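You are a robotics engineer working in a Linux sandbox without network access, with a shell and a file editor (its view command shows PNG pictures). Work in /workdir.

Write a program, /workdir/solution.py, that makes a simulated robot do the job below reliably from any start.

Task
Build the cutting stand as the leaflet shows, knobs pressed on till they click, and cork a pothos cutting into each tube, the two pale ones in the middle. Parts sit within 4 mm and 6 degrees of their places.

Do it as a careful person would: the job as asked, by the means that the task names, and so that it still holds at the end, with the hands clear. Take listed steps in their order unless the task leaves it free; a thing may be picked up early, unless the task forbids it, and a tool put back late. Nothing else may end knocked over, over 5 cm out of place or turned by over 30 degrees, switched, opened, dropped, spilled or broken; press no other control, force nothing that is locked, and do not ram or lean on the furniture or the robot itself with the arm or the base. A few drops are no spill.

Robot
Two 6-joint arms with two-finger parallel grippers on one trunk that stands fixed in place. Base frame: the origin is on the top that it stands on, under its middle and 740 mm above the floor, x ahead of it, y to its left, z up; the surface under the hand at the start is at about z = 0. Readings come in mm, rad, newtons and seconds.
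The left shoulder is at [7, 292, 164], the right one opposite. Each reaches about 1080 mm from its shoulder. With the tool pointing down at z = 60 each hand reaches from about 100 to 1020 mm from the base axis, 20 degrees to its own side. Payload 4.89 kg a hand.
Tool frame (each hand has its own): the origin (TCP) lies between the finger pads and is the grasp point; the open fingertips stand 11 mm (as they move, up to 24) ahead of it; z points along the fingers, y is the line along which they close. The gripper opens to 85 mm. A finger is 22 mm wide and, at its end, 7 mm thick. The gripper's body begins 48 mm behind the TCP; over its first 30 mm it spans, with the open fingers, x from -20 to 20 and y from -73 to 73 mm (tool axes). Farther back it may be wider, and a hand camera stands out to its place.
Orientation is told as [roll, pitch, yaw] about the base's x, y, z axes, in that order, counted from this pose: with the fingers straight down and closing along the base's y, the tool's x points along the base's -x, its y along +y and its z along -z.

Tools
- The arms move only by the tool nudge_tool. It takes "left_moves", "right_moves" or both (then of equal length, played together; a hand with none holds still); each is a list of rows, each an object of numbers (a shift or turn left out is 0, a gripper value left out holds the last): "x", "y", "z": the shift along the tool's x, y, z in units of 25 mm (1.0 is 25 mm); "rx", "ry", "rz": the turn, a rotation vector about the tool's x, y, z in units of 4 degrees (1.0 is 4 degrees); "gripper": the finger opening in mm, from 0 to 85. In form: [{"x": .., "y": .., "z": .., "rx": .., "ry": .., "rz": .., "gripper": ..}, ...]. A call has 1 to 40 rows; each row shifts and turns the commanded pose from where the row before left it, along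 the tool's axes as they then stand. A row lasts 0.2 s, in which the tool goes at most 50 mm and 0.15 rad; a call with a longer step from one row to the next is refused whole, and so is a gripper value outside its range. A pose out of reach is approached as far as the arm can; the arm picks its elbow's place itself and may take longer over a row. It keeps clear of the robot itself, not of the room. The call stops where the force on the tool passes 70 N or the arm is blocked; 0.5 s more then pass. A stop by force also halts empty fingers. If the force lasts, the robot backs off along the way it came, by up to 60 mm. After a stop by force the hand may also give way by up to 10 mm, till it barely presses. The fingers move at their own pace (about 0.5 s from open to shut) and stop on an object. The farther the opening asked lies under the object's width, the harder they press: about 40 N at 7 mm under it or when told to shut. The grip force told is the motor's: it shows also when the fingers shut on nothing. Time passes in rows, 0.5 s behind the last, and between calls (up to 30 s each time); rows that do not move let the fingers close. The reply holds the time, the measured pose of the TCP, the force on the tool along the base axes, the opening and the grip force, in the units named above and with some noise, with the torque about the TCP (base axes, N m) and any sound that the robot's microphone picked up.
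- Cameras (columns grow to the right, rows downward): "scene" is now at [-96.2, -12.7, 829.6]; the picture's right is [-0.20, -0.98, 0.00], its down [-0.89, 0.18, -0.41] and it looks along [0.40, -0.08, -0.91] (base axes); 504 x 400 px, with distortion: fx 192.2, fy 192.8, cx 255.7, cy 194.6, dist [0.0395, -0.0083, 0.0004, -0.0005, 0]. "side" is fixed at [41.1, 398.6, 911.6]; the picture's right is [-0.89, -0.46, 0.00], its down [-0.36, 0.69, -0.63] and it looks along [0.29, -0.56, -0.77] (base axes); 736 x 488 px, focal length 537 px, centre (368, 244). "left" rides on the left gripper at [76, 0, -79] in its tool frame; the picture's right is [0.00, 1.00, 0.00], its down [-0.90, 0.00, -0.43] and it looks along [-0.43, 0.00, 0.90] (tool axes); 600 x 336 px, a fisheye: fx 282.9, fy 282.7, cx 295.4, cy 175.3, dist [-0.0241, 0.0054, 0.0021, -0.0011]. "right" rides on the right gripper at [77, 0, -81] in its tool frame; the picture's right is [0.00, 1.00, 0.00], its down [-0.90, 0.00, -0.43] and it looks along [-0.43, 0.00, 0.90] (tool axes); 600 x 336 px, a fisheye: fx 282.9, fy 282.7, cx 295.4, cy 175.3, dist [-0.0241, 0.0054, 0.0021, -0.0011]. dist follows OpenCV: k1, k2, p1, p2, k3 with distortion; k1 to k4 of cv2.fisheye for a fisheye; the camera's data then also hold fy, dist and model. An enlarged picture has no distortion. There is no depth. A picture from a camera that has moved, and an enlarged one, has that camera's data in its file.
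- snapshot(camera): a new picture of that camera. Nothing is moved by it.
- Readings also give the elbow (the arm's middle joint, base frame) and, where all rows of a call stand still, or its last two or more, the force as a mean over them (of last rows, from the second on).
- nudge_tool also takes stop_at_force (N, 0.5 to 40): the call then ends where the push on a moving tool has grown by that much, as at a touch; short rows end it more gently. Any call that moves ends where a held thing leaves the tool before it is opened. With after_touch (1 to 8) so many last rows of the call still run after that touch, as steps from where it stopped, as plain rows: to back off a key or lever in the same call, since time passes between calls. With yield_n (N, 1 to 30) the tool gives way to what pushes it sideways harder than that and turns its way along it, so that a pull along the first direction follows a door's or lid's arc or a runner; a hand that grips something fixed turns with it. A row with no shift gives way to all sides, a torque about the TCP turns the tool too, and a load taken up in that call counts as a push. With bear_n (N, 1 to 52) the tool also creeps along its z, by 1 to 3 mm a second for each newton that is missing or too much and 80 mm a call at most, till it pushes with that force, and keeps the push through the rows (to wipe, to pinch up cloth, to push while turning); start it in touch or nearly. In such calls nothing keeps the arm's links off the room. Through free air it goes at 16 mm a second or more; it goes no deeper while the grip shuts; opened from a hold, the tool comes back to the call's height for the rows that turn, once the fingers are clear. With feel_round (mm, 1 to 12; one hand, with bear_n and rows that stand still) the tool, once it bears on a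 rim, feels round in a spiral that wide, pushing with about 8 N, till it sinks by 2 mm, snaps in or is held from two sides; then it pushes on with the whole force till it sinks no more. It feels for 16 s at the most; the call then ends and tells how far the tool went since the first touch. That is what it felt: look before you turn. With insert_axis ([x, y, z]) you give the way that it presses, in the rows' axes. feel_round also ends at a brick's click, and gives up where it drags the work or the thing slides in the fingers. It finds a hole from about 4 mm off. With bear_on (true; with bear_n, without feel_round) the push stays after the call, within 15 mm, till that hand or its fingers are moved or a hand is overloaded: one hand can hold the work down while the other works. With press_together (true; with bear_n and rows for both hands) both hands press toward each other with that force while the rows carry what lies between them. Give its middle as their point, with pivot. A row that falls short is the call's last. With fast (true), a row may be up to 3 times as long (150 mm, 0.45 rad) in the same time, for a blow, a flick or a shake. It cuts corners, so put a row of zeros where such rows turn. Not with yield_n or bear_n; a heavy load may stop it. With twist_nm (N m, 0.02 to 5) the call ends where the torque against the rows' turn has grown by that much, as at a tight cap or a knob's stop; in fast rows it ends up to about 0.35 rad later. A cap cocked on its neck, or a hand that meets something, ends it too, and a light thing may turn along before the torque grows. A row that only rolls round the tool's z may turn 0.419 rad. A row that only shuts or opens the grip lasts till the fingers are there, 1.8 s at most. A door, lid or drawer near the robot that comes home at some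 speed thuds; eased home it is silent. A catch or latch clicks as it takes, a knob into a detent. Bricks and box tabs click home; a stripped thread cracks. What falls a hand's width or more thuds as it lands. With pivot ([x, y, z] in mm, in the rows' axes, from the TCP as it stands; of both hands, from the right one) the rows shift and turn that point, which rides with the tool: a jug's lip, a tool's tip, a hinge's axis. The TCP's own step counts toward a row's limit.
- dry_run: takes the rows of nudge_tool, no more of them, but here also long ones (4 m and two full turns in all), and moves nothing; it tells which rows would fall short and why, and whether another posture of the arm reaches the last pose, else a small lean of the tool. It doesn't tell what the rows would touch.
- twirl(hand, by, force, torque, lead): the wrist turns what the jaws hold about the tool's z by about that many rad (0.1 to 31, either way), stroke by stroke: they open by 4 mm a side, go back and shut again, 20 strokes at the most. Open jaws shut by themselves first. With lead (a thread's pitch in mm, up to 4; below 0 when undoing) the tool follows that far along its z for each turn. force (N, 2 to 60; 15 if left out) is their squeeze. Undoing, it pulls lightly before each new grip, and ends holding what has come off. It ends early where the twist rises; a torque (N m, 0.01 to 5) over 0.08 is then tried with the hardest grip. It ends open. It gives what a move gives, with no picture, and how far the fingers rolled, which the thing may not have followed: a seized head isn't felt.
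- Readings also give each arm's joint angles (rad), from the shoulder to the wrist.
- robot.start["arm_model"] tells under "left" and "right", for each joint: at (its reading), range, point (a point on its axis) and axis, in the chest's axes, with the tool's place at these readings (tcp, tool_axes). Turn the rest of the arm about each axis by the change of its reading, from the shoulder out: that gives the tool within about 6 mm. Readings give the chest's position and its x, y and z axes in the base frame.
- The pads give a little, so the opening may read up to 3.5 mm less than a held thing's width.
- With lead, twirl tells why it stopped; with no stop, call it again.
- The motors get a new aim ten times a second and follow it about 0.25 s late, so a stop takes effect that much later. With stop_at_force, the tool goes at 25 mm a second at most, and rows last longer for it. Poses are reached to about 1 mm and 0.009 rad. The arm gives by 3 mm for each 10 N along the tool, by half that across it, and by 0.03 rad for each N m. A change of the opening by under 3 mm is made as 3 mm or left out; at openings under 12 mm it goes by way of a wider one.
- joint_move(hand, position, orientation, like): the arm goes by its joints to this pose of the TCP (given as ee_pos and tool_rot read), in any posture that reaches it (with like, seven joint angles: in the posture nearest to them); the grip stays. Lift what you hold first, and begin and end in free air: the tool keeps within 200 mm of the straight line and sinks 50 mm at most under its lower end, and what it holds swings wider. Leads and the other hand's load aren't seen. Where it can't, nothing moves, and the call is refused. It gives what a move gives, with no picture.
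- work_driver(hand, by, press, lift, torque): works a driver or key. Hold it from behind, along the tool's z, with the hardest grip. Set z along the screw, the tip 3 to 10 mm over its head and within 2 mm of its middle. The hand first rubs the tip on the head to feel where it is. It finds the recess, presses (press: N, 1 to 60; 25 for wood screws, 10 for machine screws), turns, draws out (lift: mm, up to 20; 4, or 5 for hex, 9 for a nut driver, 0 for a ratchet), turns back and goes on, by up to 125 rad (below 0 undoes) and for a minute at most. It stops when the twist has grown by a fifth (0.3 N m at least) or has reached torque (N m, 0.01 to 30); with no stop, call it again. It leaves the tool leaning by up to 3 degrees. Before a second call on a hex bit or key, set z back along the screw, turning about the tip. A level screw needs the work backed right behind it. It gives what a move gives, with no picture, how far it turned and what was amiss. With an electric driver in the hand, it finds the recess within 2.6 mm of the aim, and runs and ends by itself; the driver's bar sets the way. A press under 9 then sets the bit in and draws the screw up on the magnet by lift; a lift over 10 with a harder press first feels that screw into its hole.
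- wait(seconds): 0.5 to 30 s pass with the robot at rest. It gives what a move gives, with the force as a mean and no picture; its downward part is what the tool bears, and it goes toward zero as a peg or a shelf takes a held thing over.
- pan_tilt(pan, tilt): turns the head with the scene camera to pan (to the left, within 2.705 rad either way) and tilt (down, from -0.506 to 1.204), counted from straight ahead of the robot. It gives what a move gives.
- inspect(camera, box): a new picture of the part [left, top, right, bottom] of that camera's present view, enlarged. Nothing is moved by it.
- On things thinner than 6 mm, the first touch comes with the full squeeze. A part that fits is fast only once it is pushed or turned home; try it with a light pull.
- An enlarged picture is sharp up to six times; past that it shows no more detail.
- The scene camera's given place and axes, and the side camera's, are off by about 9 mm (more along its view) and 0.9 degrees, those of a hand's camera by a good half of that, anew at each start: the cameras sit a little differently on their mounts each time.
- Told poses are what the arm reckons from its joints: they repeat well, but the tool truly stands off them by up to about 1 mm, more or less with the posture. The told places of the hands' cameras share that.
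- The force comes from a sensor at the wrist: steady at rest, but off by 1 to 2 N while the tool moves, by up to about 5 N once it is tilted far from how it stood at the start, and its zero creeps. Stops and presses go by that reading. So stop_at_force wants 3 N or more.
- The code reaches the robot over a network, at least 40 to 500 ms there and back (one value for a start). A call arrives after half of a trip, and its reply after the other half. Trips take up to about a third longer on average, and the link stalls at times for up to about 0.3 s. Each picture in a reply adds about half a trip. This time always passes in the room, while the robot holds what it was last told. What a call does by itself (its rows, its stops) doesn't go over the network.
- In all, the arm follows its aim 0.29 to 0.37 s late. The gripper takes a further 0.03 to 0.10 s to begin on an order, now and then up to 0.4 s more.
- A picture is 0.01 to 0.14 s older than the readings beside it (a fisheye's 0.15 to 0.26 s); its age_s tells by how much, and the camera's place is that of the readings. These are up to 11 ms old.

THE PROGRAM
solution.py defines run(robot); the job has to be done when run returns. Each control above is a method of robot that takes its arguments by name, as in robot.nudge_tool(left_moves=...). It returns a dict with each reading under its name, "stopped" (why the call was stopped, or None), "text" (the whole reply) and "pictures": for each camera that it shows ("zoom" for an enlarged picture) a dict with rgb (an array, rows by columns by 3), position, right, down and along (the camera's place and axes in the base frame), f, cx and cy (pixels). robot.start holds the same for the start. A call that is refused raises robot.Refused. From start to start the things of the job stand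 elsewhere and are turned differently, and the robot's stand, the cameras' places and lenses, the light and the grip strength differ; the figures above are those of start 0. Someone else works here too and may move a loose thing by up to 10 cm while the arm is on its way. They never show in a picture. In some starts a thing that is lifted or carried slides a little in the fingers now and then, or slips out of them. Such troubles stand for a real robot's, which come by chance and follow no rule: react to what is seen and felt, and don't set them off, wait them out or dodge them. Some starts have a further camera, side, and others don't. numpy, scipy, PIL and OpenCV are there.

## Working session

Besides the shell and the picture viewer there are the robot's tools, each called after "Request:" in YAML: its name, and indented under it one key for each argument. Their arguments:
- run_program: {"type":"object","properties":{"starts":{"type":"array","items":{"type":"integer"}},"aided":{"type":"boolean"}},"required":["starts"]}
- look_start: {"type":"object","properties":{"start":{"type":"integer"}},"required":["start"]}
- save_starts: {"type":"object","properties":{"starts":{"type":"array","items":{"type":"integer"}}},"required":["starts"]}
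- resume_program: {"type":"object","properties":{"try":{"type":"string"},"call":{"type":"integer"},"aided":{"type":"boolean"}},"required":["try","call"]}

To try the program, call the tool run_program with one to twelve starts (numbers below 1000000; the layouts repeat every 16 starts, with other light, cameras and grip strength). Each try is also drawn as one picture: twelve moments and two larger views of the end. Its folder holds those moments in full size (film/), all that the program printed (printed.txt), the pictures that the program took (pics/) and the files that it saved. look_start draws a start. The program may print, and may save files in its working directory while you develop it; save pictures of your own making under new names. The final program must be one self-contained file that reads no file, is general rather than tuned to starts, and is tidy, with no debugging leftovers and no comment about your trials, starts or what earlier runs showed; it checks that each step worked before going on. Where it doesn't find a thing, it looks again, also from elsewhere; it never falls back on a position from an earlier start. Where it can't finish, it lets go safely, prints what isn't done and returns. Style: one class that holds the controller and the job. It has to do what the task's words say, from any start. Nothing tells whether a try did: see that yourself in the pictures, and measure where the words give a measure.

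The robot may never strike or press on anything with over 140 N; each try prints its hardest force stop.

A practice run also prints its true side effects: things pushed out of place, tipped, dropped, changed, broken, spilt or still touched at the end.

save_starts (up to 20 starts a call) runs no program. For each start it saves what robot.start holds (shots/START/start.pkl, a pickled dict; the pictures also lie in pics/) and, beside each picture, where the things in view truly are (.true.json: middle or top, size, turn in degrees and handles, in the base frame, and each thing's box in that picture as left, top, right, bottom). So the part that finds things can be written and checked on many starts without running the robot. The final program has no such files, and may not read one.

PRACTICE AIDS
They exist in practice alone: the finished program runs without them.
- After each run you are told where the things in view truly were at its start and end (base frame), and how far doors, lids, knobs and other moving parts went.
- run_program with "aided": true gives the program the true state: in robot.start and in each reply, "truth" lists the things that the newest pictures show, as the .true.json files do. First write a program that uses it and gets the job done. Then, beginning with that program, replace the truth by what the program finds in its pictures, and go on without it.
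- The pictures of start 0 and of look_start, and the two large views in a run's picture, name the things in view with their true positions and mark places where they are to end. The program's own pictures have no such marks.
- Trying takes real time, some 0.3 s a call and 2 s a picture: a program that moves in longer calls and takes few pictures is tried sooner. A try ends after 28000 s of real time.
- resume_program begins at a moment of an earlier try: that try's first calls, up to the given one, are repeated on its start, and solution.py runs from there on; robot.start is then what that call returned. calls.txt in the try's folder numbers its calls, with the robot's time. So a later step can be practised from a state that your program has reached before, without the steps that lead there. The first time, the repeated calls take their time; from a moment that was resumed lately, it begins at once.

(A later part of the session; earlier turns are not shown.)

```bash
cd /workdir; cat dev/p7_job.py | tail -n +331; cat dev/p8_run.py
```

```text
        spots, merit = self.free_spots(thing, self.tool(hand)[:3, 3] * (0.5, 0.3, 0) + 150 * X)
        grasp = np.linalg.inv(thing.held)
        lies = [T for rest in thing.kind.rests for T in sorted(rest @ thing.kind.rolls, key=lambda T: (T @ grasp)[2, 2])[:2]]
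        places = (spots[:, None] @ np.stack(lies)).reshape(-1, 4, 4)
        merit = np.tile(np.repeat(merit, len(lies)) + self.outlook(thing, places), 3)
        places = np.concatenate([shifted(places, above * Z) for above in (0, 8, 22)])
        puts, room = self.put_ease(hand, thing, thing.held, way, places, 45)
        merit += room - 2 * puts[:, 2, 2] - places[:, 2, 3] / 10 - 99 * (room < -5)
        merit -= 0.05 * np.abs(joints_for(self.arms[hand], puts)[0] - self.joints(hand)).sum(1)
        for best in np.argsort(-merit)[:min(20, np.sum(room > -5)):4]:
            if len(self.load[hand]) and self.bring(hand, thing, shifted(puts[best], 45 * Z)):
                self.slide(hand, shifted(puts[best], -2 * Z), 25, stop_at_force=4)
                self.note(thing, places[best])
                self.release(hand, way.opening)
                log('  set down', thing.name, fmt(thing.T))
        if len(self.load[hand]):
            self.let_go(hand, way.opening)
            self.forget(thing, self.tool(hand)[:3, 3] * (1, 1, 0))

    def let_go(self, hand, opening):
        """Lowers what the hand holds till it touches, and opens the fingers."""
        self.slide(hand, shifted(self.aim[hand], -self.aim[hand][2, 3] * Z), 25, stop_at_force=4)
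        self.release(hand, opening)

    # ------------------------------------------------------------ fitting

    def track_stand(self, hand, view, close):
        """Whether the view agrees with the stand's place; a close view from above also corrects it."""
        guide = next((rail for rail in self.all_of("rail") if rail.on is self.plinth), self.plinth)
        veil(view, self.screens([guide.name]) + ball_blocks(self.tool(hand), self.load[hand], 4))
        T, share = fit(guide.kind.shape, guide.T, [view], ON_TOP, (4, 2, 2), firmness=100.0)
        log('  track', guide.name, round(share, 2), np.round(twist_between(guide.T, T)[[0, 1, 5]] * (1, 1, 57.3), 2))
        if share > 0.5 and close:
            self.note(self.plinth, T @ np.linalg.inv(guide.T) @ self.plinth.T)
        return share < 0 or share > 0.3 and apart(T, guide.T)[0] < 2

    def hover(self, hand, thing, way, seat):
        """Brings the held thing over its seat. Gives the pose that it is to have on the plinth, or None."""
        height, places = thing.kind.entry + HOVER, seat @ thing.kind.rolls
        puts, room = self.put_ease(hand, thing, thing.held, way, self.plinth.T @ places, height, -1.5)
        turning = np.abs(joints_for(self.arms[hand], shifted(puts, height * Z))[0] - self.joints(hand)).sum(1)
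        if not np.any(room > -5): log('  no put')
        for best in np.argsort(0.2 * np.sqrt(turning) - room)[:min(3, np.sum(room > -5))]:
            if len(self.load[hand]) and self.bring(hand, thing, shifted(puts[best], height * Z)):
                return places[best]
        return None

    def let_down(self, hand, thing, put):
        """Lowers the held thing till the tool is at put, feeling round on a rim that it meets. Returns whether it is home."""
        soft = thing.sort == "cutting"
        self.park(other(hand))
        for above in (8, 4):
            self.slide(hand, shifted(put, (thing.kind.entry + above) * Z), 40, stop_at_force=8)
            if above > 4:
                log('  bias', np.round((self.tool(hand) - self.aim[hand])[:3, 3], 1))
                self.aim[hand][:3, 3] = self.tool(hand)[:3, 3]
        for _ in range(3):
            down = self.aim[hand][2, 3] - put[2, 3] + (1.5 if soft else 9)
            met = self.slide(hand, shifted(self.aim[hand], -down * Z), 10 if down < 40 else 25, stop_at_force=4 if soft else 8)
            short = self.tool(hand)[2, 3] - put[2, 3]
            log('  left to go', round(short, 1), np.round((self.tool(hand) - put)[:2, 3], 1))
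            if short < {"cutting": 12.5, "knob": 7, "tube": 11}.get(thing.sort, 3.5):
                return bool(met) or soft
            if soft or not self.holds(hand):
                break
            self.send(hand, [self.aim[hand]] * 2, bear_n=10, feel_round=5, insert_axis=(-self.aim[hand][2, :3]).tolist())
            if self.tool(hand)[2, 3] - put[2, 3] > short - 2:
                break
        return False

    def insert(self, hand, thing, way, seat):
        """Sets the held thing into its seat on the plinth and lets go; if it doesn't go home, it is laid aside."""
        hold_known, stand_known, misses = thing.sort != "cutting", False, 0
        for _ in range(7):
            place = self.hover(hand, thing, way, seat) if misses < 3 else None
            if place is None:
                break
            view = self.shoot(hand)
            log('  HOLD', thing.name, self.robot.n, np.round(thing.held[:3].ravel(), 4).tolist())
            if not self.track_stand(hand, view, thing.kind.entry < 50) and not stand_known:
                self.follow(other(hand), self.plinth)
                stand_known = True
                continue
            moved = 0 if hold_known else self.see_hold(hand, thing, view)
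            put = self.plinth.T @ place @ np.linalg.inv(thing.held)
            if moved is None and thing.sort == "cutting" and thing.tries < 4:
                self.failures.append((hand, put))
                misses += 1
                continue
            if moved and moved > 6:
                continue
            if self.let_down(hand, thing, put) or not self.holds(hand):
                self.note(thing, self.plinth.T @ place, self.plinth)
                self.release(hand, way.opening)
                break
            self.slide(hand, shifted(self.aim[hand], (put[2, 3] + thing.kind.entry + HOVER - self.aim[hand][2, 3]) * Z), 40)
            if self.still_held(hand, thing):
                self.failures.append((hand, put))
                self.follow(other(hand), self.plinth)
            hold_known, misses = False, misses + 1
        if len(self.load[hand]):
            self.set_down(hand, thing, way)

    def press(self, hand, point, force):
        """Presses down on the point with the fingertips. Returns how much higher it was met; None if out of reach."""
        opening, tips = 13, pose((0, 0, -fingertip(13)))
        poses = np.stack([pose(point, turn(Z, yaw) @ FINGERS_DOWN) @ tips for yaw in ALL_ROUND])
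        room = self.room_at(hand, shifted(poses, 3 * Z), hand_balls(opening), self.obstacles_for(hand))
        best = np.argmax(np.minimum(room, 20) - np.abs(joints_for(self.arms[hand], poses)[0] - self.joints(hand)).sum(1))
        if room[best] < 3 or not self.travel(hand, shifted(poses[best], 30 * Z), opening):
            return None
        self.slide(hand, shifted(poses[best], -6 * Z), 25, stop_at_force=4)
        met = self.tool(hand)[2, 3] - poses[best][2, 3]
        log('  touch', round(met, 1))
        if force and -4 < met < 12:
            self.slide(hand, shifted(poses[best], -22 * Z), 10, stop_at_force=force)
            self.slide(hand, shifted(poses[best], 6 * Z), 25)
            self.slide(hand, shifted(poses[best], -6 * Z), 15, stop_at_force=4)
            met = self.tool(hand)[2, 3] - poses[best][2, 3]
            log('  pressed', round(met, 1))
        self.slide(hand, shifted(poses[best], 40 * Z), 80)
        return met

    def looks_seated(self, thing, views):
        """Whether the views show the thing in its seat; a single view of a cork tells that only if it is from the side."""
        if thing.sort == "cutting":
            T, share = fit_corked(thing.T, views)
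            share *= len(views) > 1 or angle_between(thing.T[:3, 3] - views[0].told[:3, 3], -Z) > 65
        else:
            T, share = fit(thing.kind.shape, thing.T, views, FREE, (5, 3, 2), firmness=5.0)
        log('  seated', thing.name, len(views), round(share, 2), np.round(twist_between(thing.T, T) * (1, 1, 1, 57, 57, 57), 1))
        return share > (0.5 if len(views) < 2 else 0.3) and apart(T, thing.T)[0] < 3.5

    def seated(self, hand, thing):
        """Whether the thing sits in its seat: a knob is pressed and felt, a tube is felt, the rest are looked at."""
        if thing.sort in ("knob", "tube"):
            top = carry(thing.T, (22.5 if thing.sort == "knob" else 145) * Z)
            met = self.press(hand, top, 40 if thing.sort == "knob" else 0)
            if thing.sort == "knob" and self.clicks <= sum(knob.on is self.plinth for knob in self.all_of("knob")) - 1:
                log('  no click')
                met = self.press(hand, top, 40)
            return met is None or abs(met) < 2.5
        views = [self.shoot(hand, [thing.name])]
        return self.looks_seated(thing, views) or self.looks_seated(thing, self.look_at(hand, thing, 3, views))

    # ------------------------------------------------------------ the job

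    def best_plan(self, things, seat=None):
        """Chooses among the things, looks closely at the chosen one and plans its grasp. Gives both."""
        plans = [(thing, self.plan(thing, seat)) for thing in things]
        thing, plan = max(plans, key=lambda pair: (pair[1].score if pair[1] else -9) - 0.3 * pair[0].tries)
        self.rest_clear_of(thing.T[:3, 3])
        if thing is self.examined:
            return thing, plan
        hand = plan.hand if plan else nearer_hand(thing.T[:3, 3])
        if not self.examine(hand, thing):
            return None, None
        plan = self.plan(thing, seat, [hand])
        return thing, plan if plan and plan.score > 1 + (seat is not None) else self.plan(thing, seat)

    def cuttings_near(self, blocks, distance):
        """The loose cuttings that lie over these blocks or within this distance of them."""
        balls = KINDS["cutting"].balls
        return [cutting for cutting in self.unfitted("cutting") if not cutting.on and gap(
            carry(cutting.T, balls[:, :3]) - np.outer((0, 20, 40), Z)[:, None], balls[:, 3], blocks).min() < distance]

    def move_aside(self, things):
        """Lays one of the things on a free part of the top; if it is hard to take, makes room or pushes it into the open."""
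        thing, plan = self.best_plan(things)
        log('ASIDE', thing and thing.name, plan and round(plan.score, 2))
        if thing is None:
            return
        if not (thing.on or plan and plan.score > -0.5):
            at = np.abs(carry(np.linalg.inv(self.holder.T), middle_of(thing.kind.shape, thing.T))) - (150, 35, 0)
            if (3 < at[:2].max() or at[2] > 35) and at[:2].max() < 80 and self.holder.tries < 4 and self.shove(self.helpful_slides(thing)):
                return
        if plan and (thing.on or plan.score > -0.5 or thing.tries % 2 == 0):
            if self.pick(thing, plan):
                self.set_down(plan.hand, thing, plan.way)
        elif thing.on:
            thing.tries += 1
        else:
            self.push(thing)

    def hindering(self, thing, seat):
        """The other loose cuttings that make the thing harder to take, or to set into the seat if one is given."""
        def score(without):
            kept = {cutting.name: self.blocks.pop(cutting.name) for cutting in without}
            plan = self.plan(thing, seat)
            self.blocks.update(kept)
            return plan.score if plan else -9

        places = self.blocks[thing.name] + self.blocks[self.plinth.name] * (seat is not None)
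        near = [cutting for cutting in self.cuttings_near(places, 90) if cutting is not thing and cutting.tries < 4]
        free = score(near) if near else 0
        if free < -8:
            return [cutting for cutting in self.cuttings_near(self.blocks[thing.name], 20) if cutting is not thing and cutting.tries < 4]
        return [cutting for cutting in near if score([c for c in near if c is not cutting]) < free - 0.7]

    def make_way(self, thing, seat=None):
        """Helps a thing that can't go straight to its seat: it is laid aside, or a cutting that hinders it."""
        self.move_aside(self.hindering(thing, seat) + [thing] * (thing.sort == "cutting") or [thing])

    def fitted(self, sort, seat):
        """The thing of this sort that is known to sit in this seat, or None."""
        return next((thing for thing in self.all_of(sort) if thing.on is self.plinth
                     and np.linalg.norm((thing.T - self.plinth.T @ seat)[:3, 3]) < 10), None)

    def install(self, sort, seat, shade):
        """Does one step of the leaflet. Returns whether it is done."""
        hand, tried = nearer_hand(carry(self.plinth.T, seat[:3, 3])), False
        for turns in range(16):
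            self.recover()
            thing = self.fitted(sort, seat)
            if thing and self.seated(hand, thing):
                return True
            if thing:
                self.examined = None
                self.examine(hand, thing)
                continue
            if turns > 13 or not self.search(sort, lambda: self.fitted(sort, seat) or self.unfitted(sort, shade)):
                break
            if tried and sort == "cutting" and not self.install("tube", shifted(seat, -145 * Z), None):
                break
            things, tried = sorted(self.unfitted(sort, shade), key=lambda thing: thing.on is self.rack), False
            stuck = [thing for thing in things if thing.on and thing.on.sort == "tube"]
            thing, plan = self.best_plan(things[:1] if sort == "tube" else stuck or things, seat)
            if thing is None or thing.on is self.plinth:
                continue
            if not (plan and (plan.score > 0.5 or thing.tries or sort != "cutting")):
                self.make_way(thing, seat)
            elif self.pick(thing, plan):
                hand, tried = plan.hand, True
                self.insert(hand, thing, plan.way, seat)
        return False

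    def take_stock(self):
        """Finds all the parts."""
        self.survey()
        for thing in self.all_of("knob", "cutting"):
            if not thing.sure and not thing.on:
                self.examine(nearer_hand(thing.T[:3, 3]), thing)
        self.search("cutting", lambda: len(self.all_of("cutting")) == 4, 8)
        self.blocks["unseen"] = []

    def clear_parts(self):
        """Takes the cuttings off the parts that they lie on."""
        for _ in range(10):
            self.recover()
            parts = [b for thing in self.all_of("plinth", "rail", "upright", "knob") for b in self.blocks[thing.name]]
            lying = self.cuttings_near(parts, 5)
            if not lying and len(self.all_of("upright", "knob")) < 4:
                lying = [cutting for cutting in self.unfitted("cutting") if cutting.T[2, 3] > 24 and not cutting.on]
            lying = [cutting for cutting in lying if cutting.tries < 4]
            if lying:
                self.make_way(max(lying, key=lambda cutting: cutting.T[2, 3] - 5 * cutting.tries))

    def check_cuttings(self, steps):
        """Looks the cuttings over and corks any again that isn't home. Gives the steps that stay undone."""
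        corks = np.array([carry(self.plinth.T @ seat, 8 * Z) for _, seat, _ in steps])
        views = self.look(nearer_hand(corks[0]), corks, 3, 260, [cutting.name for cutting in self.all_of("cutting")])
        home = [(step, self.fitted(*step[:2])) for step in steps]
        doubtful = [step for step, cutting in home if not (cutting and self.looks_seated(cutting, views))]
        return [step for step in doubtful if not self.install(*step)]

    def put_holder_back(self):
        """Slides the holder back to where it stood, if it was slid aside."""
        self.rest = dict(FOLDED)
        for _ in range(4):
            if np.linalg.norm(self.holder_shift) > 20:
                self.shove([(share, -share * self.holder_shift) for share in (1, 0.8, 0.5)])

    def work(self):
        """Does the whole job, leaves both hands empty and clear, and prints what isn't done."""
        undone = list(STEPS)
        try:
            self.take_stock()
            listing(self); checkpoint(self, 'stock')
            self.clear_parts()
            checkpoint(self, 'clear')
            while undone and (log('STEP', 13 - len(undone)) or self.install(*undone[0]) or undone[0][0] == "cutting"):
                undone.pop(0)
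                checkpoint(self, f's{12 - len(undone)}')
            self.put_holder_back()
            undone = undone or self.check_cuttings(STEPS[-4:])
        except self.robot.Refused as refusal:
            print("The robot refused a move:", refusal)
        for hand in HANDS:
            if len(self.load[hand]):
                self.let_go(hand, min(self.width(hand) + 15, 85))
        for hand in HANDS:
            self.park(hand)
        for sort, seat, shade in undone:
            print(f"Not done: the {shade + ' ' if shade else ''}{sort}, {seat[0, 3]:.0f} mm from the plinth's middle.")


def run(robot):
    CuttingStand(robot).work()
```

```bash
cd /workdir; cat dev/p1_geom.py
```

```text
"""Builds the cutting stand of the leaflet and corks a pothos cutting into each tube.

Lengths are in mm, angles in rad unless a name says degrees. A pose is a 4 x 4 matrix in the base frame.
"""
import itertools
from types import SimpleNamespace

import cv2
import numpy as np
from scipy import ndimage
from scipy.spatial.transform import Rotation

X, Y, Z = np.eye(3)
HANDS = ("left", "right")
FINGERS_DOWN = np.diag([-1.0, 1.0, -1.0])


# ---------------------------------------------------------------- poses

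def unit(v):
    return v / (np.linalg.norm(v, axis=-1, keepdims=True) + 1e-12)


def turn(axis, degrees):
    return Rotation.from_rotvec(unit(np.asarray(axis, float)) * np.radians(degrees)).as_matrix()


def pose(place=(0, 0, 0), axes=None):
    T = np.eye(4)
    T[:3, 3] = place
    if axes is not None:
        T[:3, :3] = axes
    return T


def flat_pose(x, y, z, degrees):
    return pose((x, y, z), turn(Z, degrees))


def yaw_of(T):
    return np.degrees(np.arctan2(T[1, 0], T[0, 0]))


def carry(T, points):
    """Points given in the frame T, told in T's parent frame."""
    return np.asarray(points, float) @ T[:3, :3].T + T[:3, 3]


def shifted(T, by):
    T = T.copy()
    T[..., :3, 3] += by
    return T


def axes_along(z, x_hint=X):
    """Right-handed axes with the given z, and x as near the hint as can be."""
    z = unit(np.asarray(z, float))
    y = np.cross(z, x_hint)
    y = unit(y if np.linalg.norm(y) > 1e-3 else np.cross(z, np.roll(x_hint, 1) + 0.1))
    return np.column_stack([np.cross(y, z), y, z])


def level_ways(T, step):
    """Level directions, this many degrees apart, from the one that T's z leans to."""
    return [turn(Z, degrees) @ unit(T[:3, 2] * (1, 1, 0) + 1e-3 * X) for degrees in range(0, 360, step)]


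def angle_between(a, b):
    return np.degrees(np.arccos(np.clip(np.sum(unit(a) * unit(b), axis=-1), -1, 1)))


def apart(A, B):
    """Distance (mm) and turn (degrees) between two poses."""
    return (np.linalg.norm(A[:3, 3] - B[:3, 3]),
            np.degrees(Rotation.from_matrix(A[:3, :3].T @ B[:3, :3]).magnitude()))


def between(A, B, shares):
    """Poses at these shares of the straight way from A to B."""
    shares = np.asarray(shares, float)[:, None]
    spin = Rotation.from_matrix(A[:3, :3].T @ B[:3, :3]).as_rotvec()
    T = np.tile(np.eye(4), (len(shares), 1, 1))
    T[:, :3, :3] = A[:3, :3] @ Rotation.from_rotvec(shares * spin).as_matrix()
    T[:, :3, 3] = A[:3, 3] + shares * (B[:3, 3] - A[:3, 3])
    return T


def track(T, shifts):
    """Poses along the straight ways from T through these shifts of it."""
    path = np.vstack([np.linspace(a, b, 7) for a, b in zip([0 * X, *shifts], shifts)])
    return shifted(np.tile(T, (len(path), 1, 1)), path)


def pushed(T, point, pivot, shift):
    """The poses of a thing that is pushed at the point by this shift; it swings round a pivot that drags on the top."""
    lever = (point - pivot) * (1, 1, 0) if pivot is not None else 1e6 * X
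    swing = np.degrees(np.arcsin(np.clip(np.cross(lever, shift)[2] / (lever @ lever + 900), -0.8, 0.8)))
    return np.stack([pose(point + k * shift, turn(Z, k * swing)) @ pose(-point) @ T for k in np.linspace(0, 1, 5)])


def in_rows(poses):
    """The poses after the first, with more put in where a step is too long for one row."""
    counts = [int(np.max(np.divide(apart(A, B), (49, 8.4)))) + 1 for A, B in zip(poses, poses[1:])]
    return np.concatenate([between(A, B, np.arange(1, n + 1) / n) for A, B, n in zip(poses, poses[1:], counts)])


def row_between(A, B):
    """The row of nudge_tool that takes the tool from pose A to pose B."""
    shift = A[:3, :3].T @ (B[:3, 3] - A[:3, 3]) / 25
    spin = np.degrees(Rotation.from_matrix(A[:3, :3].T @ B[:3, :3]).as_rotvec()) / 4
    return dict(zip(("x", "y", "z", "rx", "ry", "rz"), map(float, (*shift, *spin))))


# ---------------------------------------------------------------- the arm and what it may hit

def other(hand):
    return HANDS[hand == "left"]


def nearer_hand(place):
    return "left" if place[1] > 0 else "right"


def make_arm(hand, start):
    model = start["arm_model"][hand]
    point, axis = np.array(model["point"]), np.array(model["axis"])
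    across = axis[1]
    upper = point[3] - point[0] - across * ((point[3] - point[0]) @ across)
    wrist = abs((point[6] - point[5]) @ axis[5])
    return SimpleNamespace(
        sign=1 if hand == "right" else -1, base=point[0] + start["chest position"],
        limits=np.array(model["range"])[[0, 1, 3, 4, 5, 6]], upper=np.linalg.norm(upper),
        fore=np.linalg.norm(point[4] - point[3]), side=abs((point[5] - point[0]) @ across), wrist=wrist,
        tool=abs((model["tcp"] - point[5]) @ axis[6]))


def joints_for(arm, T):
    """Joint angles for tool poses (n, 4, 4), elbow up, and which of them are well within the arm's range."""
    x, z = T[:, :3, 0], T[:, :3, 2]
    wrist = T[:, :3, 3] - arm.tool * z - arm.base
    out2 = wrist[:, 0] ** 2 + wrist[:, 1] ** 2 - arm.side ** 2
    out = np.sqrt(np.maximum(out2, 1))
    swing = np.arctan2(wrist[:, 1], wrist[:, 0]) - np.arctan2(arm.sign * arm.side, out)
    swing = (swing + np.pi) % (2 * np.pi) - np.pi
    ahead = np.column_stack([np.cos(swing), np.sin(swing), 0 * swing])
    across = np.cross(Z, ahead)
    bend = np.arccos(np.clip(arm.sign * np.sum(across * z, 1), -1, 1))
    pitch = np.arctan2(-np.sum(z * ahead, 1), -z[:, 2])
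    link = ahead * np.cos(pitch)[:, None] - Z * np.sin(pitch)[:, None]
    r, h = out - arm.wrist * np.cos(pitch), wrist[:, 2] + arm.wrist * np.sin(pitch)
    cosine = (r * r + h * h - arm.upper ** 2 - arm.fore ** 2) / (2 * arm.upper * arm.fore)
    elbow = np.arccos(np.clip(cosine, -1, 1))
    lift = np.arctan2(r, h) - np.arctan2(arm.fore * np.sin(elbow), arm.upper + arm.fore * np.cos(elbow))
    low = arm.limits[3, 0] - 0.15
    nod = (lift + elbow - pitch - low) % (2 * np.pi) + low
    roll = arm.sign * np.arctan2(-np.sum(x * np.cross(z, link), 1), -np.sum(x * link, 1))
    Q = np.column_stack([arm.sign * swing, lift, elbow, nod, bend, roll])
    inside = np.all((Q > arm.limits[:, 0] + 0.08) & (Q < arm.limits[:, 1] - 0.08), axis=1)
    return Q, inside & (out2 > 70 ** 2) & (elbow > 0.3) & (np.sin(bend) > 0.35)


def arm_at(arm, Q):
    """Tool poses and the places of the arm's joints for joint angles (n, 6)."""
    swing, lift, elbow, nod, bend, roll = (Q[:, [k]] for k in range(6))
    ahead = np.hstack([np.cos(swing), arm.sign * np.sin(swing), 0 * swing])
    side = arm.sign * np.cross(Z, ahead)
    knee = arm.base + arm.upper * (ahead * np.sin(lift) + Z * np.cos(lift))
    fore = knee + arm.fore * (ahead * np.sin(lift + elbow) + Z * np.cos(lift + elbow))
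    pitch = lift + elbow - nod
    link = ahead * np.cos(pitch) - Z * np.sin(pitch)
    z = side * np.cos(bend) - (ahead * np.sin(pitch) + Z * np.cos(pitch)) * np.sin(bend)
    x = -link * np.cos(roll) - arm.sign * np.cross(z, link) * np.sin(roll)
    wrist = fore + arm.side * side + arm.wrist * link
    T = np.tile(np.eye(4), (len(Q), 1, 1))
    T[:, :3] = np.stack([x, np.cross(z, x), z, wrist + arm.tool * z], axis=2)
    return T, SimpleNamespace(side=side, knee=knee, fore=fore, link=link, wrist=wrist, z=z)


def arm_rods(arm, joints):
    """The arm up to the gripper as (from, to, radius, number of balls)."""
    j, base = joints, arm.base + 0 * joints.side
    return [(base + 70 * j.side, base + 155 * j.side, 62, 3),
            (base + 138 * j.side, j.knee + 138 * j.side, 50, 9),
            (j.knee + 150 * j.side, j.knee + 10 * j.side, 62, 4),
            (j.knee + 7 * j.side, j.fore + 7 * j.side, 43, 10),
            (j.fore - 15 * j.side, j.fore + arm.side * j.side, 44, 5),
            (j.wrist - (arm.wrist + 18) * j.link, j.wrist, 43, 4),
            (j.wrist - 18 * j.z, j.wrist + 75 * j.z, 42, 4)]


def arm_balls(rods):
    """The rods of arm_rods as the centres (n, m, 3) and radii of balls."""
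    balls = [(a + k * (b - a), radius) for a, b, radius, count in rods for k in np.linspace(0, 1, count)]
    return np.stack([centre for centre, _ in balls], 1), np.array([radius for _, radius in balls], float)


def keel_balls(arm, joints):
    """The underside of the shoulder's housing, which sweeps low over the top, as arm_balls gives them."""
    side = joints.side
    ribs = [(49, a, 120, 197) for a in (-0.6, 0, 0.6)] + [(67, a, 95, 148) for a in (-0.9, 0.9)]
    ribs = [(arm.base + out * (np.sin(a) * np.cross(Z, side) - np.cos(a) * Z), first, last) for out, a, first, last in ribs]
    return arm_balls([(start + first * side, start + last * side, 23, 4) for start, first, last in ribs])


def fingertip(opening):
    """How far the fingertips stand ahead of the TCP at this opening."""
    return 24.3 - 57.15 + np.sqrt(57.15 ** 2 - (opening / 2 - 6.2) ** 2)


def pad_balls(opening):
    """The finger ends as balls (x, y, z, radius) in the tool frame."""
    tip, half, balls = fingertip(opening), opening / 2, []
    for s in (-1, 1):
        balls += [(x, s * (half + y), tip - 1.2, 1.2) for x in (-9.8, 9.8) for y in (1.2, 5.8)]
        balls += [(x, s * (half + 3.5), tip - 3.5, 3.5) for x in (-7.5, -2.5, 2.5, 7.5)]
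        balls += [(x, s * (half + 7), tip - z, 7) for x in (-4.5, 4.5) for z in (12, 21, 30)]
    return np.array(balls)


def hand_balls(opening):
    """The gripper behind the finger ends, with its camera, as balls in the tool frame."""
    tip, half = fingertip(opening), opening / 2
    balls = [(0, 0, -118, 40), (0, 0, -145, 40), (-44, 0, -94, 20), (-44, 0, -114, 20), (80, 0, -100, 23),
             (52, 0, -117, 13), (0, 0, -67, 22)]
    for s in (-1, 1):
        knuckle = np.array([0, s * (half + 24), tip - 49])
        outer = np.array([0, s * (59 + 0.11 * opening), -72 - 0.18 * opening])
        balls += [(*(knuckle + k * (outer - knuckle)), 9) for k in (0, 0.33, 0.67, 1)]
        balls += [(x, s * (half + 8), tip - 42, 9) for x in (-7, 7)]
        balls += [(x, s * (half / 2 + 11), tip / 2 - 55, 9) for x in (-11, 11)]
        balls += [(0, s * 20, -70, 23), (0, s * 26, -90, 23)]
    return np.array(balls, float) + (0, 0, 0, 1.5)


def placed_balls(T, balls):
    return balls[:, :3] @ T[:, :3, :3].transpose(0, 2, 1) + T[:, None, :3, 3]


def lowest(T, balls):
    return (placed_balls(T, balls)[..., 2] - balls[:, 3]).min(1)


def block(T, half, rounding=0.0):
    """An obstacle: a box about the pose T, grown by a radius."""
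    return T, np.asarray(half, float), rounding


def rod(a, b, radius):
    a, b = np.asarray(a, float), np.asarray(b, float)
    return block(pose((a + b) / 2, axes_along(b - a + 1e-6)), (0, 0, np.linalg.norm(b - a) / 2), radius)


def ball_blocks(T, balls, spare):
    return [block(T @ pose(ball[:3]), 0 * X, ball[3] + spare) for ball in balls]


def gap(centres, radii, blocks):
    """The least distance between each set of balls (n, m, 3) and the blocks."""
    least = np.full(len(centres), 1e3)
    if not centres.size:
        return least
    middle = centres.mean(1)
    spread = (np.linalg.norm(centres - middle[:, None], axis=2) + radii).max(1)
    for T, half, rounding in blocks:
        rough = np.linalg.norm(np.maximum(np.abs((middle - T[:3, 3]) @ T[:3, :3]) - half, 0), axis=1)
        near = np.flatnonzero(rough - spread - rounding < 60)
        if len(near):
            q = np.abs((centres[near] - T[:3, 3]) @ T[:3, :3]) - half
            d = np.linalg.norm(np.maximum(q, 0), axis=2) + np.minimum(q.max(2), 0) - rounding - radii
            least[near] = np.minimum(least[near], d.min(1))
    return least


def hits(origin, rays, blocks):
    """How many ray lengths from the origin each ray first meets a block."""
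    nearest = np.full(rays.shape[:-1], 5000, np.float32)
    for T, half, rounding in blocks:
        start, way = (origin - T[:3, 3]) @ T[:3, :3], rays @ T[:3, :3] + 1e-9
        a, b = (-half - 0.85 * rounding - start) / way, (half + 0.85 * rounding - start) / way
        enter, leave = np.minimum(a, b).max(-1), np.maximum(a, b).min(-1)
        np.minimum(nearest, np.where((enter < leave) & (enter > 0), enter, 5000), out=nearest, casting="unsafe")
    return nearest


def rod_gap(centres, radii, a, b, radius):
    """The least distance between each set of balls and its own rod from a to b."""
    along = (b - a)[:, None]
    share = np.clip(np.sum((centres - a[:, None]) * along, 2) / np.sum(along * along, 2), 0, 1)
    return (np.linalg.norm(centres - a[:, None] - share[..., None] * along, axis=2) - radii - radius).min(1)


def trunk_blocks(arms):
    """The head's mast and the feet of the arms."""
    blocks = [rod((0, 0, 0), (0, 0, 30), 50), block(pose((-18, 0, 78)), (92, 28, 22), 4),
              rod((0, 0, 90), (-155, 0, 760), 26), rod((-130, 0, 830), (-130, 0, 880), 80)]
    for arm in arms:
        blocks += [rod(arm.base * (1, 1, 0), arm.base + 10 * Z, 62), rod(arm.base * (1, 1, 0) - 30 * Z, arm.base * (1, 1, 0), 78)]
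    return blocks


def wall_blocks(back=675, right=-540):
    """The walls behind and to the right of the top; as near as they may be, where they aren't known."""
    return [block(pose((back + 497, 0, 0)), (500, 3000, 3000)), block(pose((0, right - 497, 0)), (3000, 500, 3000))]


def joint_span(a, b):
    """How far sets of joint angles are apart, in steps that move the hand by some 15 mm."""
    return np.linalg.norm((np.asarray(b) - a) * (55, 55, 40, 25, 22, 14), axis=-1)


def connect(first, last, free_part, waypoint, tries):
    """A way between two sets of joint angles: a tree of corners grows from each, till the two meet; else None.

    free_part(a, b) gives the straight way from a to b as far as it is free; waypoint tells where to grow to.
    """
    def open_between(a, b):
        way = free_part(a, b)
        return len(way) > 0 and np.allclose(way[-1], b)

    def nearest(tree, target):
        return [tree[k] for k in np.argsort(joint_span([branch[-1] for branch in tree], target))]

    def shortened(corners):
        corners = [q for a, b in zip(corners, corners[1:]) for q in np.linspace(a, b, 3)[:-1]] + corners[-1:]
        kept = corners[:1]
        while len(corners) > 1:
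            corners = corners[next((k for k in range(len(corners) - 1, 1, -1) if open_between(corners[0], corners[k])), 1):]
            kept.append(corners[0])
        return kept

    trees, corners = ([[first]], [[last]]), [first, last] if open_between(first, last) else None
    for turns, side in itertools.product(range(tries), (0, 1)):
        if corners:
            break
        target = waypoint(turns, trees[side][(turns > 2) * turns * 7919 % len(trees[side])][-1])
        branch = nearest(trees[side], target)[0]
        way = free_part(branch[-1], target)
        if len(way) > 3:
            branch = [*branch, way[-1 if np.allclose(way[-1], target) else -3]]
            trees[side].append(branch)
            met = next((b for b in nearest(trees[1 - side], branch[-1])[:2] if open_between(branch[-1], b[-1])), None)
            corners = met and shortened(shortened(branch + met[::-1])[::-1])[::2 * side - 1]
    return corners and np.vstack([np.linspace(a, b, int(joint_span(a, b)) + 2) for a, b in zip(corners, corners[1:])])
```

```bash
cd /workdir; cat dev/p6_look.py; cat dev/off.py; cat dev/lg.sh dev/chk.sh
```

```text
    # ------------------------------------------------------------ what is where

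    def add(self, sort, T, shade=None, on=None):
        thing = SimpleNamespace(name=f"{sort} {next(self.numbers)}", sort=sort, kind=KINDS[sort], shade=shade,
                                T=None, on=None, sure=False, tries=0)
        self.things.append(thing)
        self.note(thing, T, on)
        return thing

    def note(self, thing, T, on=None):
        """Keeps where the thing is and what it sits in; what sits in it goes along. T is None while it is held."""
        for rider in self.things:
            if rider.on is thing and T is not None:
                self.note(rider, T @ np.linalg.inv(thing.T) @ rider.T, thing)
        if T is not None and on is None:
            if thing.sort == "cutting":
                T, on = pose(T[:3, 3], axes_along(T[:3, 2], Z)), self.round_stem(T)
                T[2, 3] = max(T[2, 3], HOLDER_HEIGHT * (on is self.holder))
            for stand, seat in self.seats(thing.sort):
                if T[2, 2] > 0.98 and apart(T, seat)[0] < (9 if thing.sort == "tube" else 3.5):
                    T, on = seat if thing.sort == "tube" else T, stand
        thing.T, thing.on = T, on
        if T is None:
            self.blocks[thing.name] = []
        else:
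            self.blocks[thing.name] = cutting_blocks(T) if thing.sort == "cutting" else boxes(thing.kind.shape, T)

    def forget(self, thing, place):
        """Gives the thing up as lost somewhere near this place."""
        log('  FORGET', thing.name, np.round(place))
        self.things = [known for known in self.things if known is not thing]
        self.last_seen[thing.sort] = [np.array(place), *self.last_seen[thing.sort][:2]]
        self.lost.append(thing.sort)
        del self.blocks[thing.name]

    def all_of(self, *sorts):
        return [thing for thing in self.things if thing.sort in sorts]

    def unfitted(self, sort, shade=None):
        """The known things of this sort and shade that aren't part of the stand yet."""
        return [thing for thing in self.all_of(sort) if thing.on is not self.plinth and shade in (None, thing.shade)]

    def holder_holes(self):
        return [self.holder.T @ pose((x, 0, HOLDER_HEIGHT)) for x in HOLDER_HOLES]

    def round_stem(self, T):
        """The holder or the tube in which the stem of a cutting at this pose stands, or None."""
        mouths = [(self.holder, hole) for hole in self.holder_holes()]
        mouths += [(tube, tube.T @ pose(145 * Z)) for tube in self.all_of("tube") if tube.on]
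        stem = carry(T, np.outer(np.arange(-85, 5, 5), Z))
        return next((stand for stand, mouth in mouths if T[2, 2] > 0.4 and np.linalg.norm(stem - mouth[:3, 3], axis=1).min() < 14), None)

    def seats(self, sort):
        """Where a thing of this sort can sit in the plinth or the rack, as (the stand, the pose)."""
        return ([(self.plinth, self.plinth.T @ seat) for step, seat, _ in STEPS if step == sort]
                + [(self.rack, self.rack.T @ pose((x, 0, 6))) for x in RACK_HOLES if sort == "tube"])

    # ------------------------------------------------------------ looking

    def screens(self, without=(), leaves=False):
        """The blocks that hide what lies behind them."""
        return [b for name, blocks in self.blocks.items() if name not in without
                and name.split()[0] not in ("top", "unseen", "walls", "tube")
                for b in (blocks[:-1] if name.startswith("cutting") and not leaves else blocks)]

    def shoot(self, hand, without=()):
        """A picture from a hand's camera, as a view in which the robot and the known things hide what they cover."""
        picture = self.robot.inspect(camera=hand, box=ZOOM)["pictures"]["zoom"]
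        hidden = []
        for side in HANDS:
            centres, radii = arm_balls(arm_rods(self.arms[side], arm_at(self.arms[side], self.joints(side)[None])[1]))
            opening = min(self.width(side), 85)
            balls = np.vstack([pad_balls(opening), hand_balls(opening)[7 * (side == hand):]])
            hidden += [np.column_stack([centres[0], radii + 12])[:-4 if side == hand else None],
                       np.column_stack([carry(self.tool(side), balls[:, :3]), balls[:, 3] + 2])]
        view = make_view(picture, self.eye[hand], hidden)
        veil(view, self.screens(without))
        return view

    def tool_for_view(self, hand, target, distance, yaw, lean=0.0, heading=0.0):
        """The tool pose from which the camera looks at the target, leaning by that much from straight down."""
        axes = turn(Z, heading) @ turn(Y, lean) @ turn(Z, yaw - heading) @ np.column_stack([Y, X, -Z])
        return pose(np.asarray(target, float) - distance * axes[:, 2], axes) @ np.linalg.inv(self.mount[hand])

    def viewpoints(self, hand, points, distance, without):
        """Tool poses with a view of the points: the poses, the directions of view and how good each view is."""
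        target, arm = points.mean(0), self.arms[hand]
        slants = [(0, 0), *itertools.product((22, 42, 60, 76), range(0, 360, 30))]
        options = np.array([(far, yaw, *slant) for far in (0, 70, 160) for yaw in range(0, 360, 45) for slant in slants])
        poses = np.stack([self.tool_for_view(hand, target, distance + far, *rest) for far, *rest in options])
        free = self.room_at(hand, poses, np.vstack([pad_balls(85), hand_balls(85)]), self.obstacles_for(hand)) > 25
        poses, options = poses[free], options[free]
        eyes, Q = (poses @ self.mount[hand])[:, :3, 3], joints_for(arm, poses)[0]
        centres, radii = arm_balls(arm_rods(arm, arm_at(arm, Q)[1])[:4])
        screens, seen = self.screens(without, True) + self.arm_blocks(other(hand), self.rest[other(hand)])[:7], np.zeros(len(poses))
        if len(self.load[other(hand)]):
            screens += ball_blocks(self.tool(other(hand)), hand_balls(self.width(other(hand)))[::2], 2)
        for point in points:
            seen += (hits(point, eyes - point, screens) > 1) & (rod_gap(centres, radii, eyes, point + 0 * eyes, 10) > 0)
        return poses, unit(target - eyes), seen / len(points) - options[:, 0] / 900 - (options[:, 2] / 130) ** 2

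    def look(self, hand, points, count, distance=200, without=(), views=(), axis=0 * Z):
        """Adds views of the points, from well spread places, up to count; the other hand helps where this one can't.

        The views of a thin thing with this axis are across it, and spread round it.
        """
        views, across = list(views), np.eye(3) - np.outer(axis, axis)
        for side in (hand, other(hand)):
            if len(views) >= count or len(self.load[side]) or side != hand and len(views) > 1:
                continue
            poses, ways, merit = self.viewpoints(side, points, distance, without)
            Q, merit = joints_for(self.arms[side], poses)[0], merit - 0.7 * (ways @ axis) ** 2
            for _ in range(count + 10):
                if len(views) == count or not np.any(merit > 0):
                    break
                spreads = [90 - np.abs(angle_between(ways @ across, view.told[:3, 2] @ across) - 90) for view in views]
                spread = np.min([*spreads, np.full(len(ways), 60)], 0)
                best = np.argmax(merit + spread / 70 - 0.06 * np.abs(Q - self.joints(side)).max(1) - 9 * (merit <= 0))
                if self.travel(side, poses[best], 85, tries=12):
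                    views.append(self.shoot(side, without))
                    merit[angle_between(ways, ways[best]) < 12] = 0
                else:
                    merit[np.abs(Q - Q[best]).max(1) < 0.5] = 0
        return views

    def look_at(self, hand, thing, count, views=()):
        """Adds close views of the thing, up to count."""
        distance = 300 if np.ptp(thing.kind.balls[:, 0]) > 150 else 190
        axis = thing.T[:3, 2] * (thing.sort in ("cutting", "tube"))
        return self.look(hand, self.marks_of(thing), count, distance, [thing.name], views, axis)

    # ------------------------------------------------------------ finding

    def survey(self):
        """Looks over the whole top with both hands, sets their cameras right and notes all that they show."""
        stations = {"right": ((230, -330, 520, 30), (460, -330, 520, 0), (200, -90, 520, 40), (450, -70, 520, 0),
                              (300, -20, 400, -75), (300, -20, 380, 90)),
                    "left": ((430, 100, 520, 0), (400, 320, 520, 0), (170, 220, 520, -40), (300, 20, 400, 75),
                             (300, 20, 380, -90))}
        seen = {hand: [] for hand in HANDS}
        for hand in HANDS[::-1]:
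            for x, y, distance, yaw in stations[hand]:
                if any(self.travel(hand, self.tool_for_view(hand, (x, y, 0), distance, yaw + by), 85) for by in (0, 30, -30, 90)):
                    seen[hand].append(self.shoot(hand))
                if seen["right"] and len(self.blocks["unseen"]) < 3:
                    self.blocks["unseen"].append(block(matches(HOLDER, seen["right"])[0][1], (165, 45, 205)))
                    log('  holder first', fmt(self.blocks["unseen"][-1][0]))
        views = seen["left"] + seen["right"]
        boards = [(shape, matches(shape, views)[0][1]) for shape in (PLINTH, RAIL)]
        for hand in HANDS:
            boards = list(zip((PLINTH, RAIL), calibrate(self.eye[hand], seen[hand], boards)))
        leaflet = matches(LEAFLET, views, ((380, 680), (-300, 250)), turns=(-15, 15))[0][1]
        self.blocks["leaflet"] = leaflet_blocks(leaflet)
        score, second = matches(LEAFLET, views, ((380, 680), (leaflet[1, 3] + 420, 800)), turns=(-9, 9))[0]
        if score > 0.2:
            self.blocks["other kit"] = other_kit_blocks(second)
        self.holder, self.rack = (self.add(sort, locate(KINDS[sort].shape, views)[0][1]) for sort in ("holder", "rack"))
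        self.plinth = self.add("plinth", boards[0][1])
        for _, hole in self.seats("tube")[4:]:
            self.add("tube", hole)
        for view in views:
            veil(view, self.screens())
        self.blocks["walls"] = find_walls(views, leaflet[0, 3] + 205)
        rail = self.add("rail", boards[1][1])
        self.blocks["unseen"] = [block(pose((330, -100, 0)), (400, 570, 70)), block(self.holder.T, (160, 50, 205))]
        for hand in HANDS[::-1]:
            seen[hand] += self.look(hand, self.marks_of(self.plinth), 4, 250, [self.plinth.name, rail.name])
            own = [view for view in seen[hand] if view.eye is self.eye[hand]]
            self.note(self.plinth, calibrate(self.eye[hand], own, boards, (3, 2, 2))[0])
            if hand == "right":
                seen[hand] += self.look(hand, carry(self.holder.T, brick((-130, 0, 130), (-45, 45), [25])), 4, 340)
        views = seen["left"] + seen["right"]
        for sort in ("upright", "knob", "cutting"):
            self.discover(sort, views, TABLE, heights=[0])
        del self.blocks["unseen"][0]
        save_views(views, 'survey')
        for view in views:
            veil(view, self.screens())
        self.unseen = unseen_share(views)

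    def discover(self, sort, views, area, heights=(0, 28)):
        """Notes the things of this sort that the views show in the area and that aren't known yet."""
        kind = KINDS[sort]
        if sort == "cutting":
            holes = self.holder_holes() + [seat for _, seat in self.seats(sort) if self.fitted("rail", STEPS[2][1])]
            found = find_cuttings(views, area, holes, [thing.T for thing in self.all_of(sort) if thing.T is not None])
        else:
            found = find_tubes(views, area) if sort == "tube" else locate(kind.shape, views, kind.count, heights, area=area)
        log('  discover', sort, [(round(s, 2), fmt(T)) for s, T in found[:5]])
        for share, T in found:
            shade = shade_of(T, views) if sort == "cutting" else None
            solid = self.obstacles(["unseen", *(cutting.name for cutting in self.all_of("cutting"))])
            apart_from_all = sort == "cutting" or gap(middle_of(kind.shape, T)[None, None], np.zeros(1), solid) > 2
            missing = sum(thing.shade == shade for thing in self.all_of(sort)) < (2 if shade else kind.count)
            if share > (0.25 if sort == "knob" else 0.5) and apart_from_all and missing:
                self.add(sort, T, shade).sure = share > 0.75

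    def search(self, sort, enough, looks=14):
        """Looks near the last place of such a thing, and where the top was seen least, till there is enough."""
        low = self.obstacles(["top", "unseen", *(thing.name for thing in self.all_of("cutting"))])
        need = self.unseen + 0.01 + sum(100 * np.exp(-np.linalg.norm(CELLS - place, axis=1) / 120) for place in self.last_seen[sort])
        need *= gap(CELLS[:, None] - np.outer((0, 16), Z), np.zeros(2), low) > 5
        near, views, height = np.linalg.norm(CELLS - CELLS[:, None], axis=2) < 75, [], 190 if sort == "tube" else 75
        for _ in range(looks):
            if enough():
                break
            patch = np.flatnonzero(near[np.argmax(near @ need)])
            points = CELLS[patch[np.argsort(-need[patch])[:16:2]]]
            log('  search', sort, np.round(points.mean(0)))
            before, middles = self.blocks["unseen"], (points.mean(0), *self.last_seen[sort])
            self.blocks["unseen"] = before + [block(pose(middle * (1, 1, 0)), (200, 200, height)) for middle in middles]
            new = self.look(nearer_hand(points[0]), points + (height - 75) * Z / 3, 3 + (sort == "tube"), 225 + height)
            self.blocks["unseen"] = before
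            need *= unseen_share(new)
            need[patch] *= 0.1
            views = views[-9:] + new
            if new:
                self.discover(sort, views, around(points.mean(0), 200))
        return enough()

    def recover(self):
        """Looks for the things that were given up as lost."""
        while self.lost:
            sort = self.lost.pop()
            self.search(sort, lambda: len(self.all_of(sort)) == KINDS[sort].count, 6)

    def marks_of(self, thing):
        """Points of the thing that a view should show."""
        if thing.sort == "cutting":
            return carry(thing.T, np.outer((-70, -35, 4, 8, 12), Z))
        corners = np.vstack(thing.kind.shape.solids)
        return carry(thing.T, np.linspace(corners.min(0), corners.max(0), 7)[1:-1])

    def refit(self, thing, views):
        """The thing's pose by these views, and how well they agree with it; after a poor fit it is sought close by."""
        shape, place = thing.kind.shape, thing.T[:3, 3]
        others = [known.T for known in self.all_of(thing.sort) if known is not thing and known.T is not None]
        if thing.sort == "knob":
            return fit_knob(thing.T, views)
        if thing.sort == "tube":
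            T, share = fit_tube(thing.T, views)
            return tube_at_rest(T), share
        if thing.sort == "cutting":
            T, share = fit_cutting(thing.T, views, firmness=2.0)
            found = [fit_corked(pose(place), views)[::-1]] if thing.on and thing.T[2, 2] > 0.97 else []
            if max([(share, T), *found], key=lambda match: match[0])[0] < 0.7:
                found += find_cuttings(views, around(place, 60), [], others)
        else:
            T, share = fit_part(shape, thing.T, views)
            turns = None if shape is UPRIGHT else yaw_of(thing.T) + np.array([-80, 80])
            found = locate(shape, views, 2, area=around(place, 120), turns=turns) if share < 0.85 else []
            found = [(score - 0.1, F) for score, F in found if all(len(distinct(shape, [(1, F), (1, O)])) > 1 for O in others)]
        return max([(share, T), *found], key=lambda match: match[0])[::-1]

    def examine(self, hand, thing):
        """Looks closely at the thing, unless that was just done, and notes where it is. Returns whether it is there."""
        if thing is self.examined:
            return True
        self.examined = thing
        if thing.on is self.rack:
            self.follow(hand, thing.on)
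            return True
        views = self.look_at(hand, thing, 2 if thing.sort in ("upright", "rail") else 3)
        if len(views) < 2:
            return True
        T, share = self.refit(thing, views)
        log('  examine', thing.name, fmt(T), round(share, 2), np.round(apart(T, thing.T), 1))
        if share < (0.35 if thing.sort == "knob" else 0.45):
            self.forget(thing, thing.T[:3, 3])
            if thing.on is self.holder:
                self.follow(hand, self.holder)
            self.discover(thing.sort, views, around(T[:3, 3], 120))
            return False
        self.note(thing, T)
        thing.shade, thing.sure = thing.shade and shade_of(T, views), True
        if thing.sort == "cutting" and len(self.all_of("knob")) < 2:
            self.discover("knob", views, around(T[:3, 3], 80))
        if thing.sort == "knob" and abs(T[2, 2]) < 0.5:
            views = self.look(hand, self.marks_of(thing), 3, 170, [thing.name], axis=np.cross(Z, T[:3, 2])) + views
            self.note(thing, fit_knob(T, views)[0])
        if thing.sort == "tube" and T[2, 2] < 0.9:
            self.tell_ends(hand, thing)
        return True

    def tell_ends(self, hand, tube):
        """Looks closely at both ends of a fallen tube, to note which is its bottom."""
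        def rounded(T):
            views = self.look(hand, carry(T, np.outer((-5, 0, 10), Z)), 1, 170, [tube.name], axis=2 * T[:3, 2])
            save_views(views, f'end{self.robot.n}'); log('  END', self.robot.n, np.round(T[:3].ravel(), 4).tolist())
            return sum(roundness(T, view) for view in views)

        self.note(tube, max((tube.T, other_way_up(tube.T, 145)), key=rounded))

    def follow(self, hand, stand):
        """Looks whether the plinth, the rack or the holder is where it was, and finds it anew if it isn't."""
        views = self.look_at(hand, stand, 2)
        T, share = self.refit(stand, views) if views else (stand.T, 1)
        log('  follow', stand.name, fmt(T), round(share, 2), np.round(apart(T, stand.T), 1))
        if share < 0.5:
            without = [thing.name for thing in self.things if stand is thing or stand is thing.on]
            T, share = self.refit(stand, views + self.look(hand, self.marks_of(stand), 3, 480, without))
            log('  found', stand.name, fmt(T), round(share, 2), np.round(apart(T, stand.T), 1))
        self.note(stand, T)
# offline preamble: loads the built program
import sys; sys.path.insert(0,'/workdir/dev')
exec(compile(open('/workdir/solution.py').read(),'/workdir/solution.py','exec'))
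from mont import mont
from data import *
LOG=sys.stdout
def show(view,gamma=0.7): return (255*(np.clip(view.rgb[...,::-1],0,255)/255.)**gamma*(0.6+0.4*view.seen[...,None])).astype('u1').copy()
def dots(im,uv,col,sc=1):
    for u in np.round((uv+0.5)*sc-0.5).astype(int):
        if 0<=u[0]<im.shape[1] and 0<=u[1]<im.shape[0]: im[u[1],u[0]]=col
def replies(run):
    out=[]; f=open(sorted(glob.glob(f'/workdir/runs/{run}*/replies.pkl'))[0],'rb')
    try:
        while 1: out.append(pickle.load(f))
    except EOFError: return out
def ck(run,tag): return restore(sorted(glob.glob(f'/workdir/runs/{run}*/ck_{tag}.pkl'))[0],lambda n:SimpleNamespace(n=n))
def reshoot(job,R,n,without=()):
    i=[k for k,e in enumerate(R) if e[0]==n][0]; _,name,k,rep=R[i]
    j=max(q for q in range(i) if R[q][1]=='nudge_tool'); job.state=R[j][3]; job.aim={h:job.tool(h) for h in HANDS}
    job.robot=SimpleNamespace(inspect=lambda **kw:rep,n=n); return job.shoot(k['camera'],without)
def shots(R,a,b): return [n for n,name,k,r in R if name=='inspect' and a<=n<=b]
def tr(R,n,word): return [(t['centre'],t['yaw'],t['tilt']) for e in R if e[0]==n for t in e[3].get('truth',[]) if word in t['name']]
def draw(im,v,shape,T,col=(0,255,0)):
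    dots(im,project(v,outline(shape,T,v,3)[0])[0],col); return im
def pic(R,n,size=450):
    r=[e for e in R if e[0]==n][0][3]; im=r['pictures']['zoom']['rgb'][...,::-1].copy()
    im=(255*(im/255.)**0.7).astype('u1'); cv2.putText(im,str(n),(10,30),0,1,(0,0,255),2); return cv2.resize(im,(size,size),interpolation=cv2.INTER_AREA)
def grid(ims,cols=4,out='/workdir/v/a.png'):
    ims=list(ims)
    while len(ims)%cols: ims.append(ims[0]*0)
    cv2.imwrite(out,np.vstack([np.hstack(ims[i:i+cols]) for i in range(0,len(ims),cols)]))
class End(Exception): pass
class Replay:
    """feeds recorded replies after call n; raises End after call `until`"""
    class Refused(Exception): pass
    def __init__(s,R,n,until=1e9): s.R={e[0]:e for e in R}; s.n=n; s.until=until
    def __getattr__(s,name):
        def call(**k):
            if s.n+1>s.until or s.n+1 not in s.R: raise End(name,k)
            s.n+=1; e=s.R[s.n]
            if e[1]!=name or set(e[2])!=set(k): raise End('differs',s.n,name,e[1])
            return e[3]
        return call
def replay(run,tag,until=1e9):
    R=replies(run); job=ck(run,tag); job.robot=Replay(R,job.robot.n,until); return job,R
#!/bin/bash
# short log of a run: lg.sh NNN[_startS] [from-pattern]; env W = width, ALL=1 keeps the calls and small checks
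f=/workdir/runs/$1/log.txt; [ -f $f ] || f=$(ls /workdir/runs/$1*/log.txt | head -1)
if [ -n "$2" ]; then sed -n "/$2/,\$p" $f; else cat $f; fi | grep -v -e HOLD -e CHECKPOINT -e '^DONE' | grep -v -E '^   #[0-9]+ . [0-9]+ \{[^}]*\} \[[^]]*\] F \[[^]]*\] w [0-9.]+ [0-9.]+ *$' | sed -E 's/stopped in row/row/; s/the commanded pose is now the measured one//; s/\|yaw [-0-9.]+//g; s/np.float(64|32)//g; s/ +/ /g; s/cutting /c/g' | if [ -n "$ALL" ]; then cat; else grep -v -E '^ #.*(FORCE|snap)|^ #[0-9]+ . [0-9]+ \{.stop_at_force|track|left to go|touch|pressed|in place|bore|^ knob \[|corked|follow rack|reach (tube|knob)|STEP [2-8]$'; fi | cut -c1-${W:-170}
#!/bin/bash
# one-line health of each start of a run: chk.sh NNN
for r in /workdir/runs/$1_*; do f=$r/log.txt; echo "== $(basename $r) leant $(grep -c leant $f) bump $(grep -c BUMP $f) forget $(grep -c FORGET $f) slip $(grep -c SLIP $f) aside $(grep -c ASIDE $f) rake $(grep -c RAKE $f) shove $(grep -c SHOVE $f) graspfail $(grep -c 'grasp failed' $f) noway $(grep -c -E 'no way|not brought|no put' $f) search $(grep -c '  search' $f) reach $(grep -c '  reach' $f) thud $(grep -c thud $f) $(tail -1 $f)"; grep leant $f | cut -c1-200 | head -3; grep 'left to go' $f | awk '{printf "%s ", $4}'; echo; cat $r/printed.txt; done
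```

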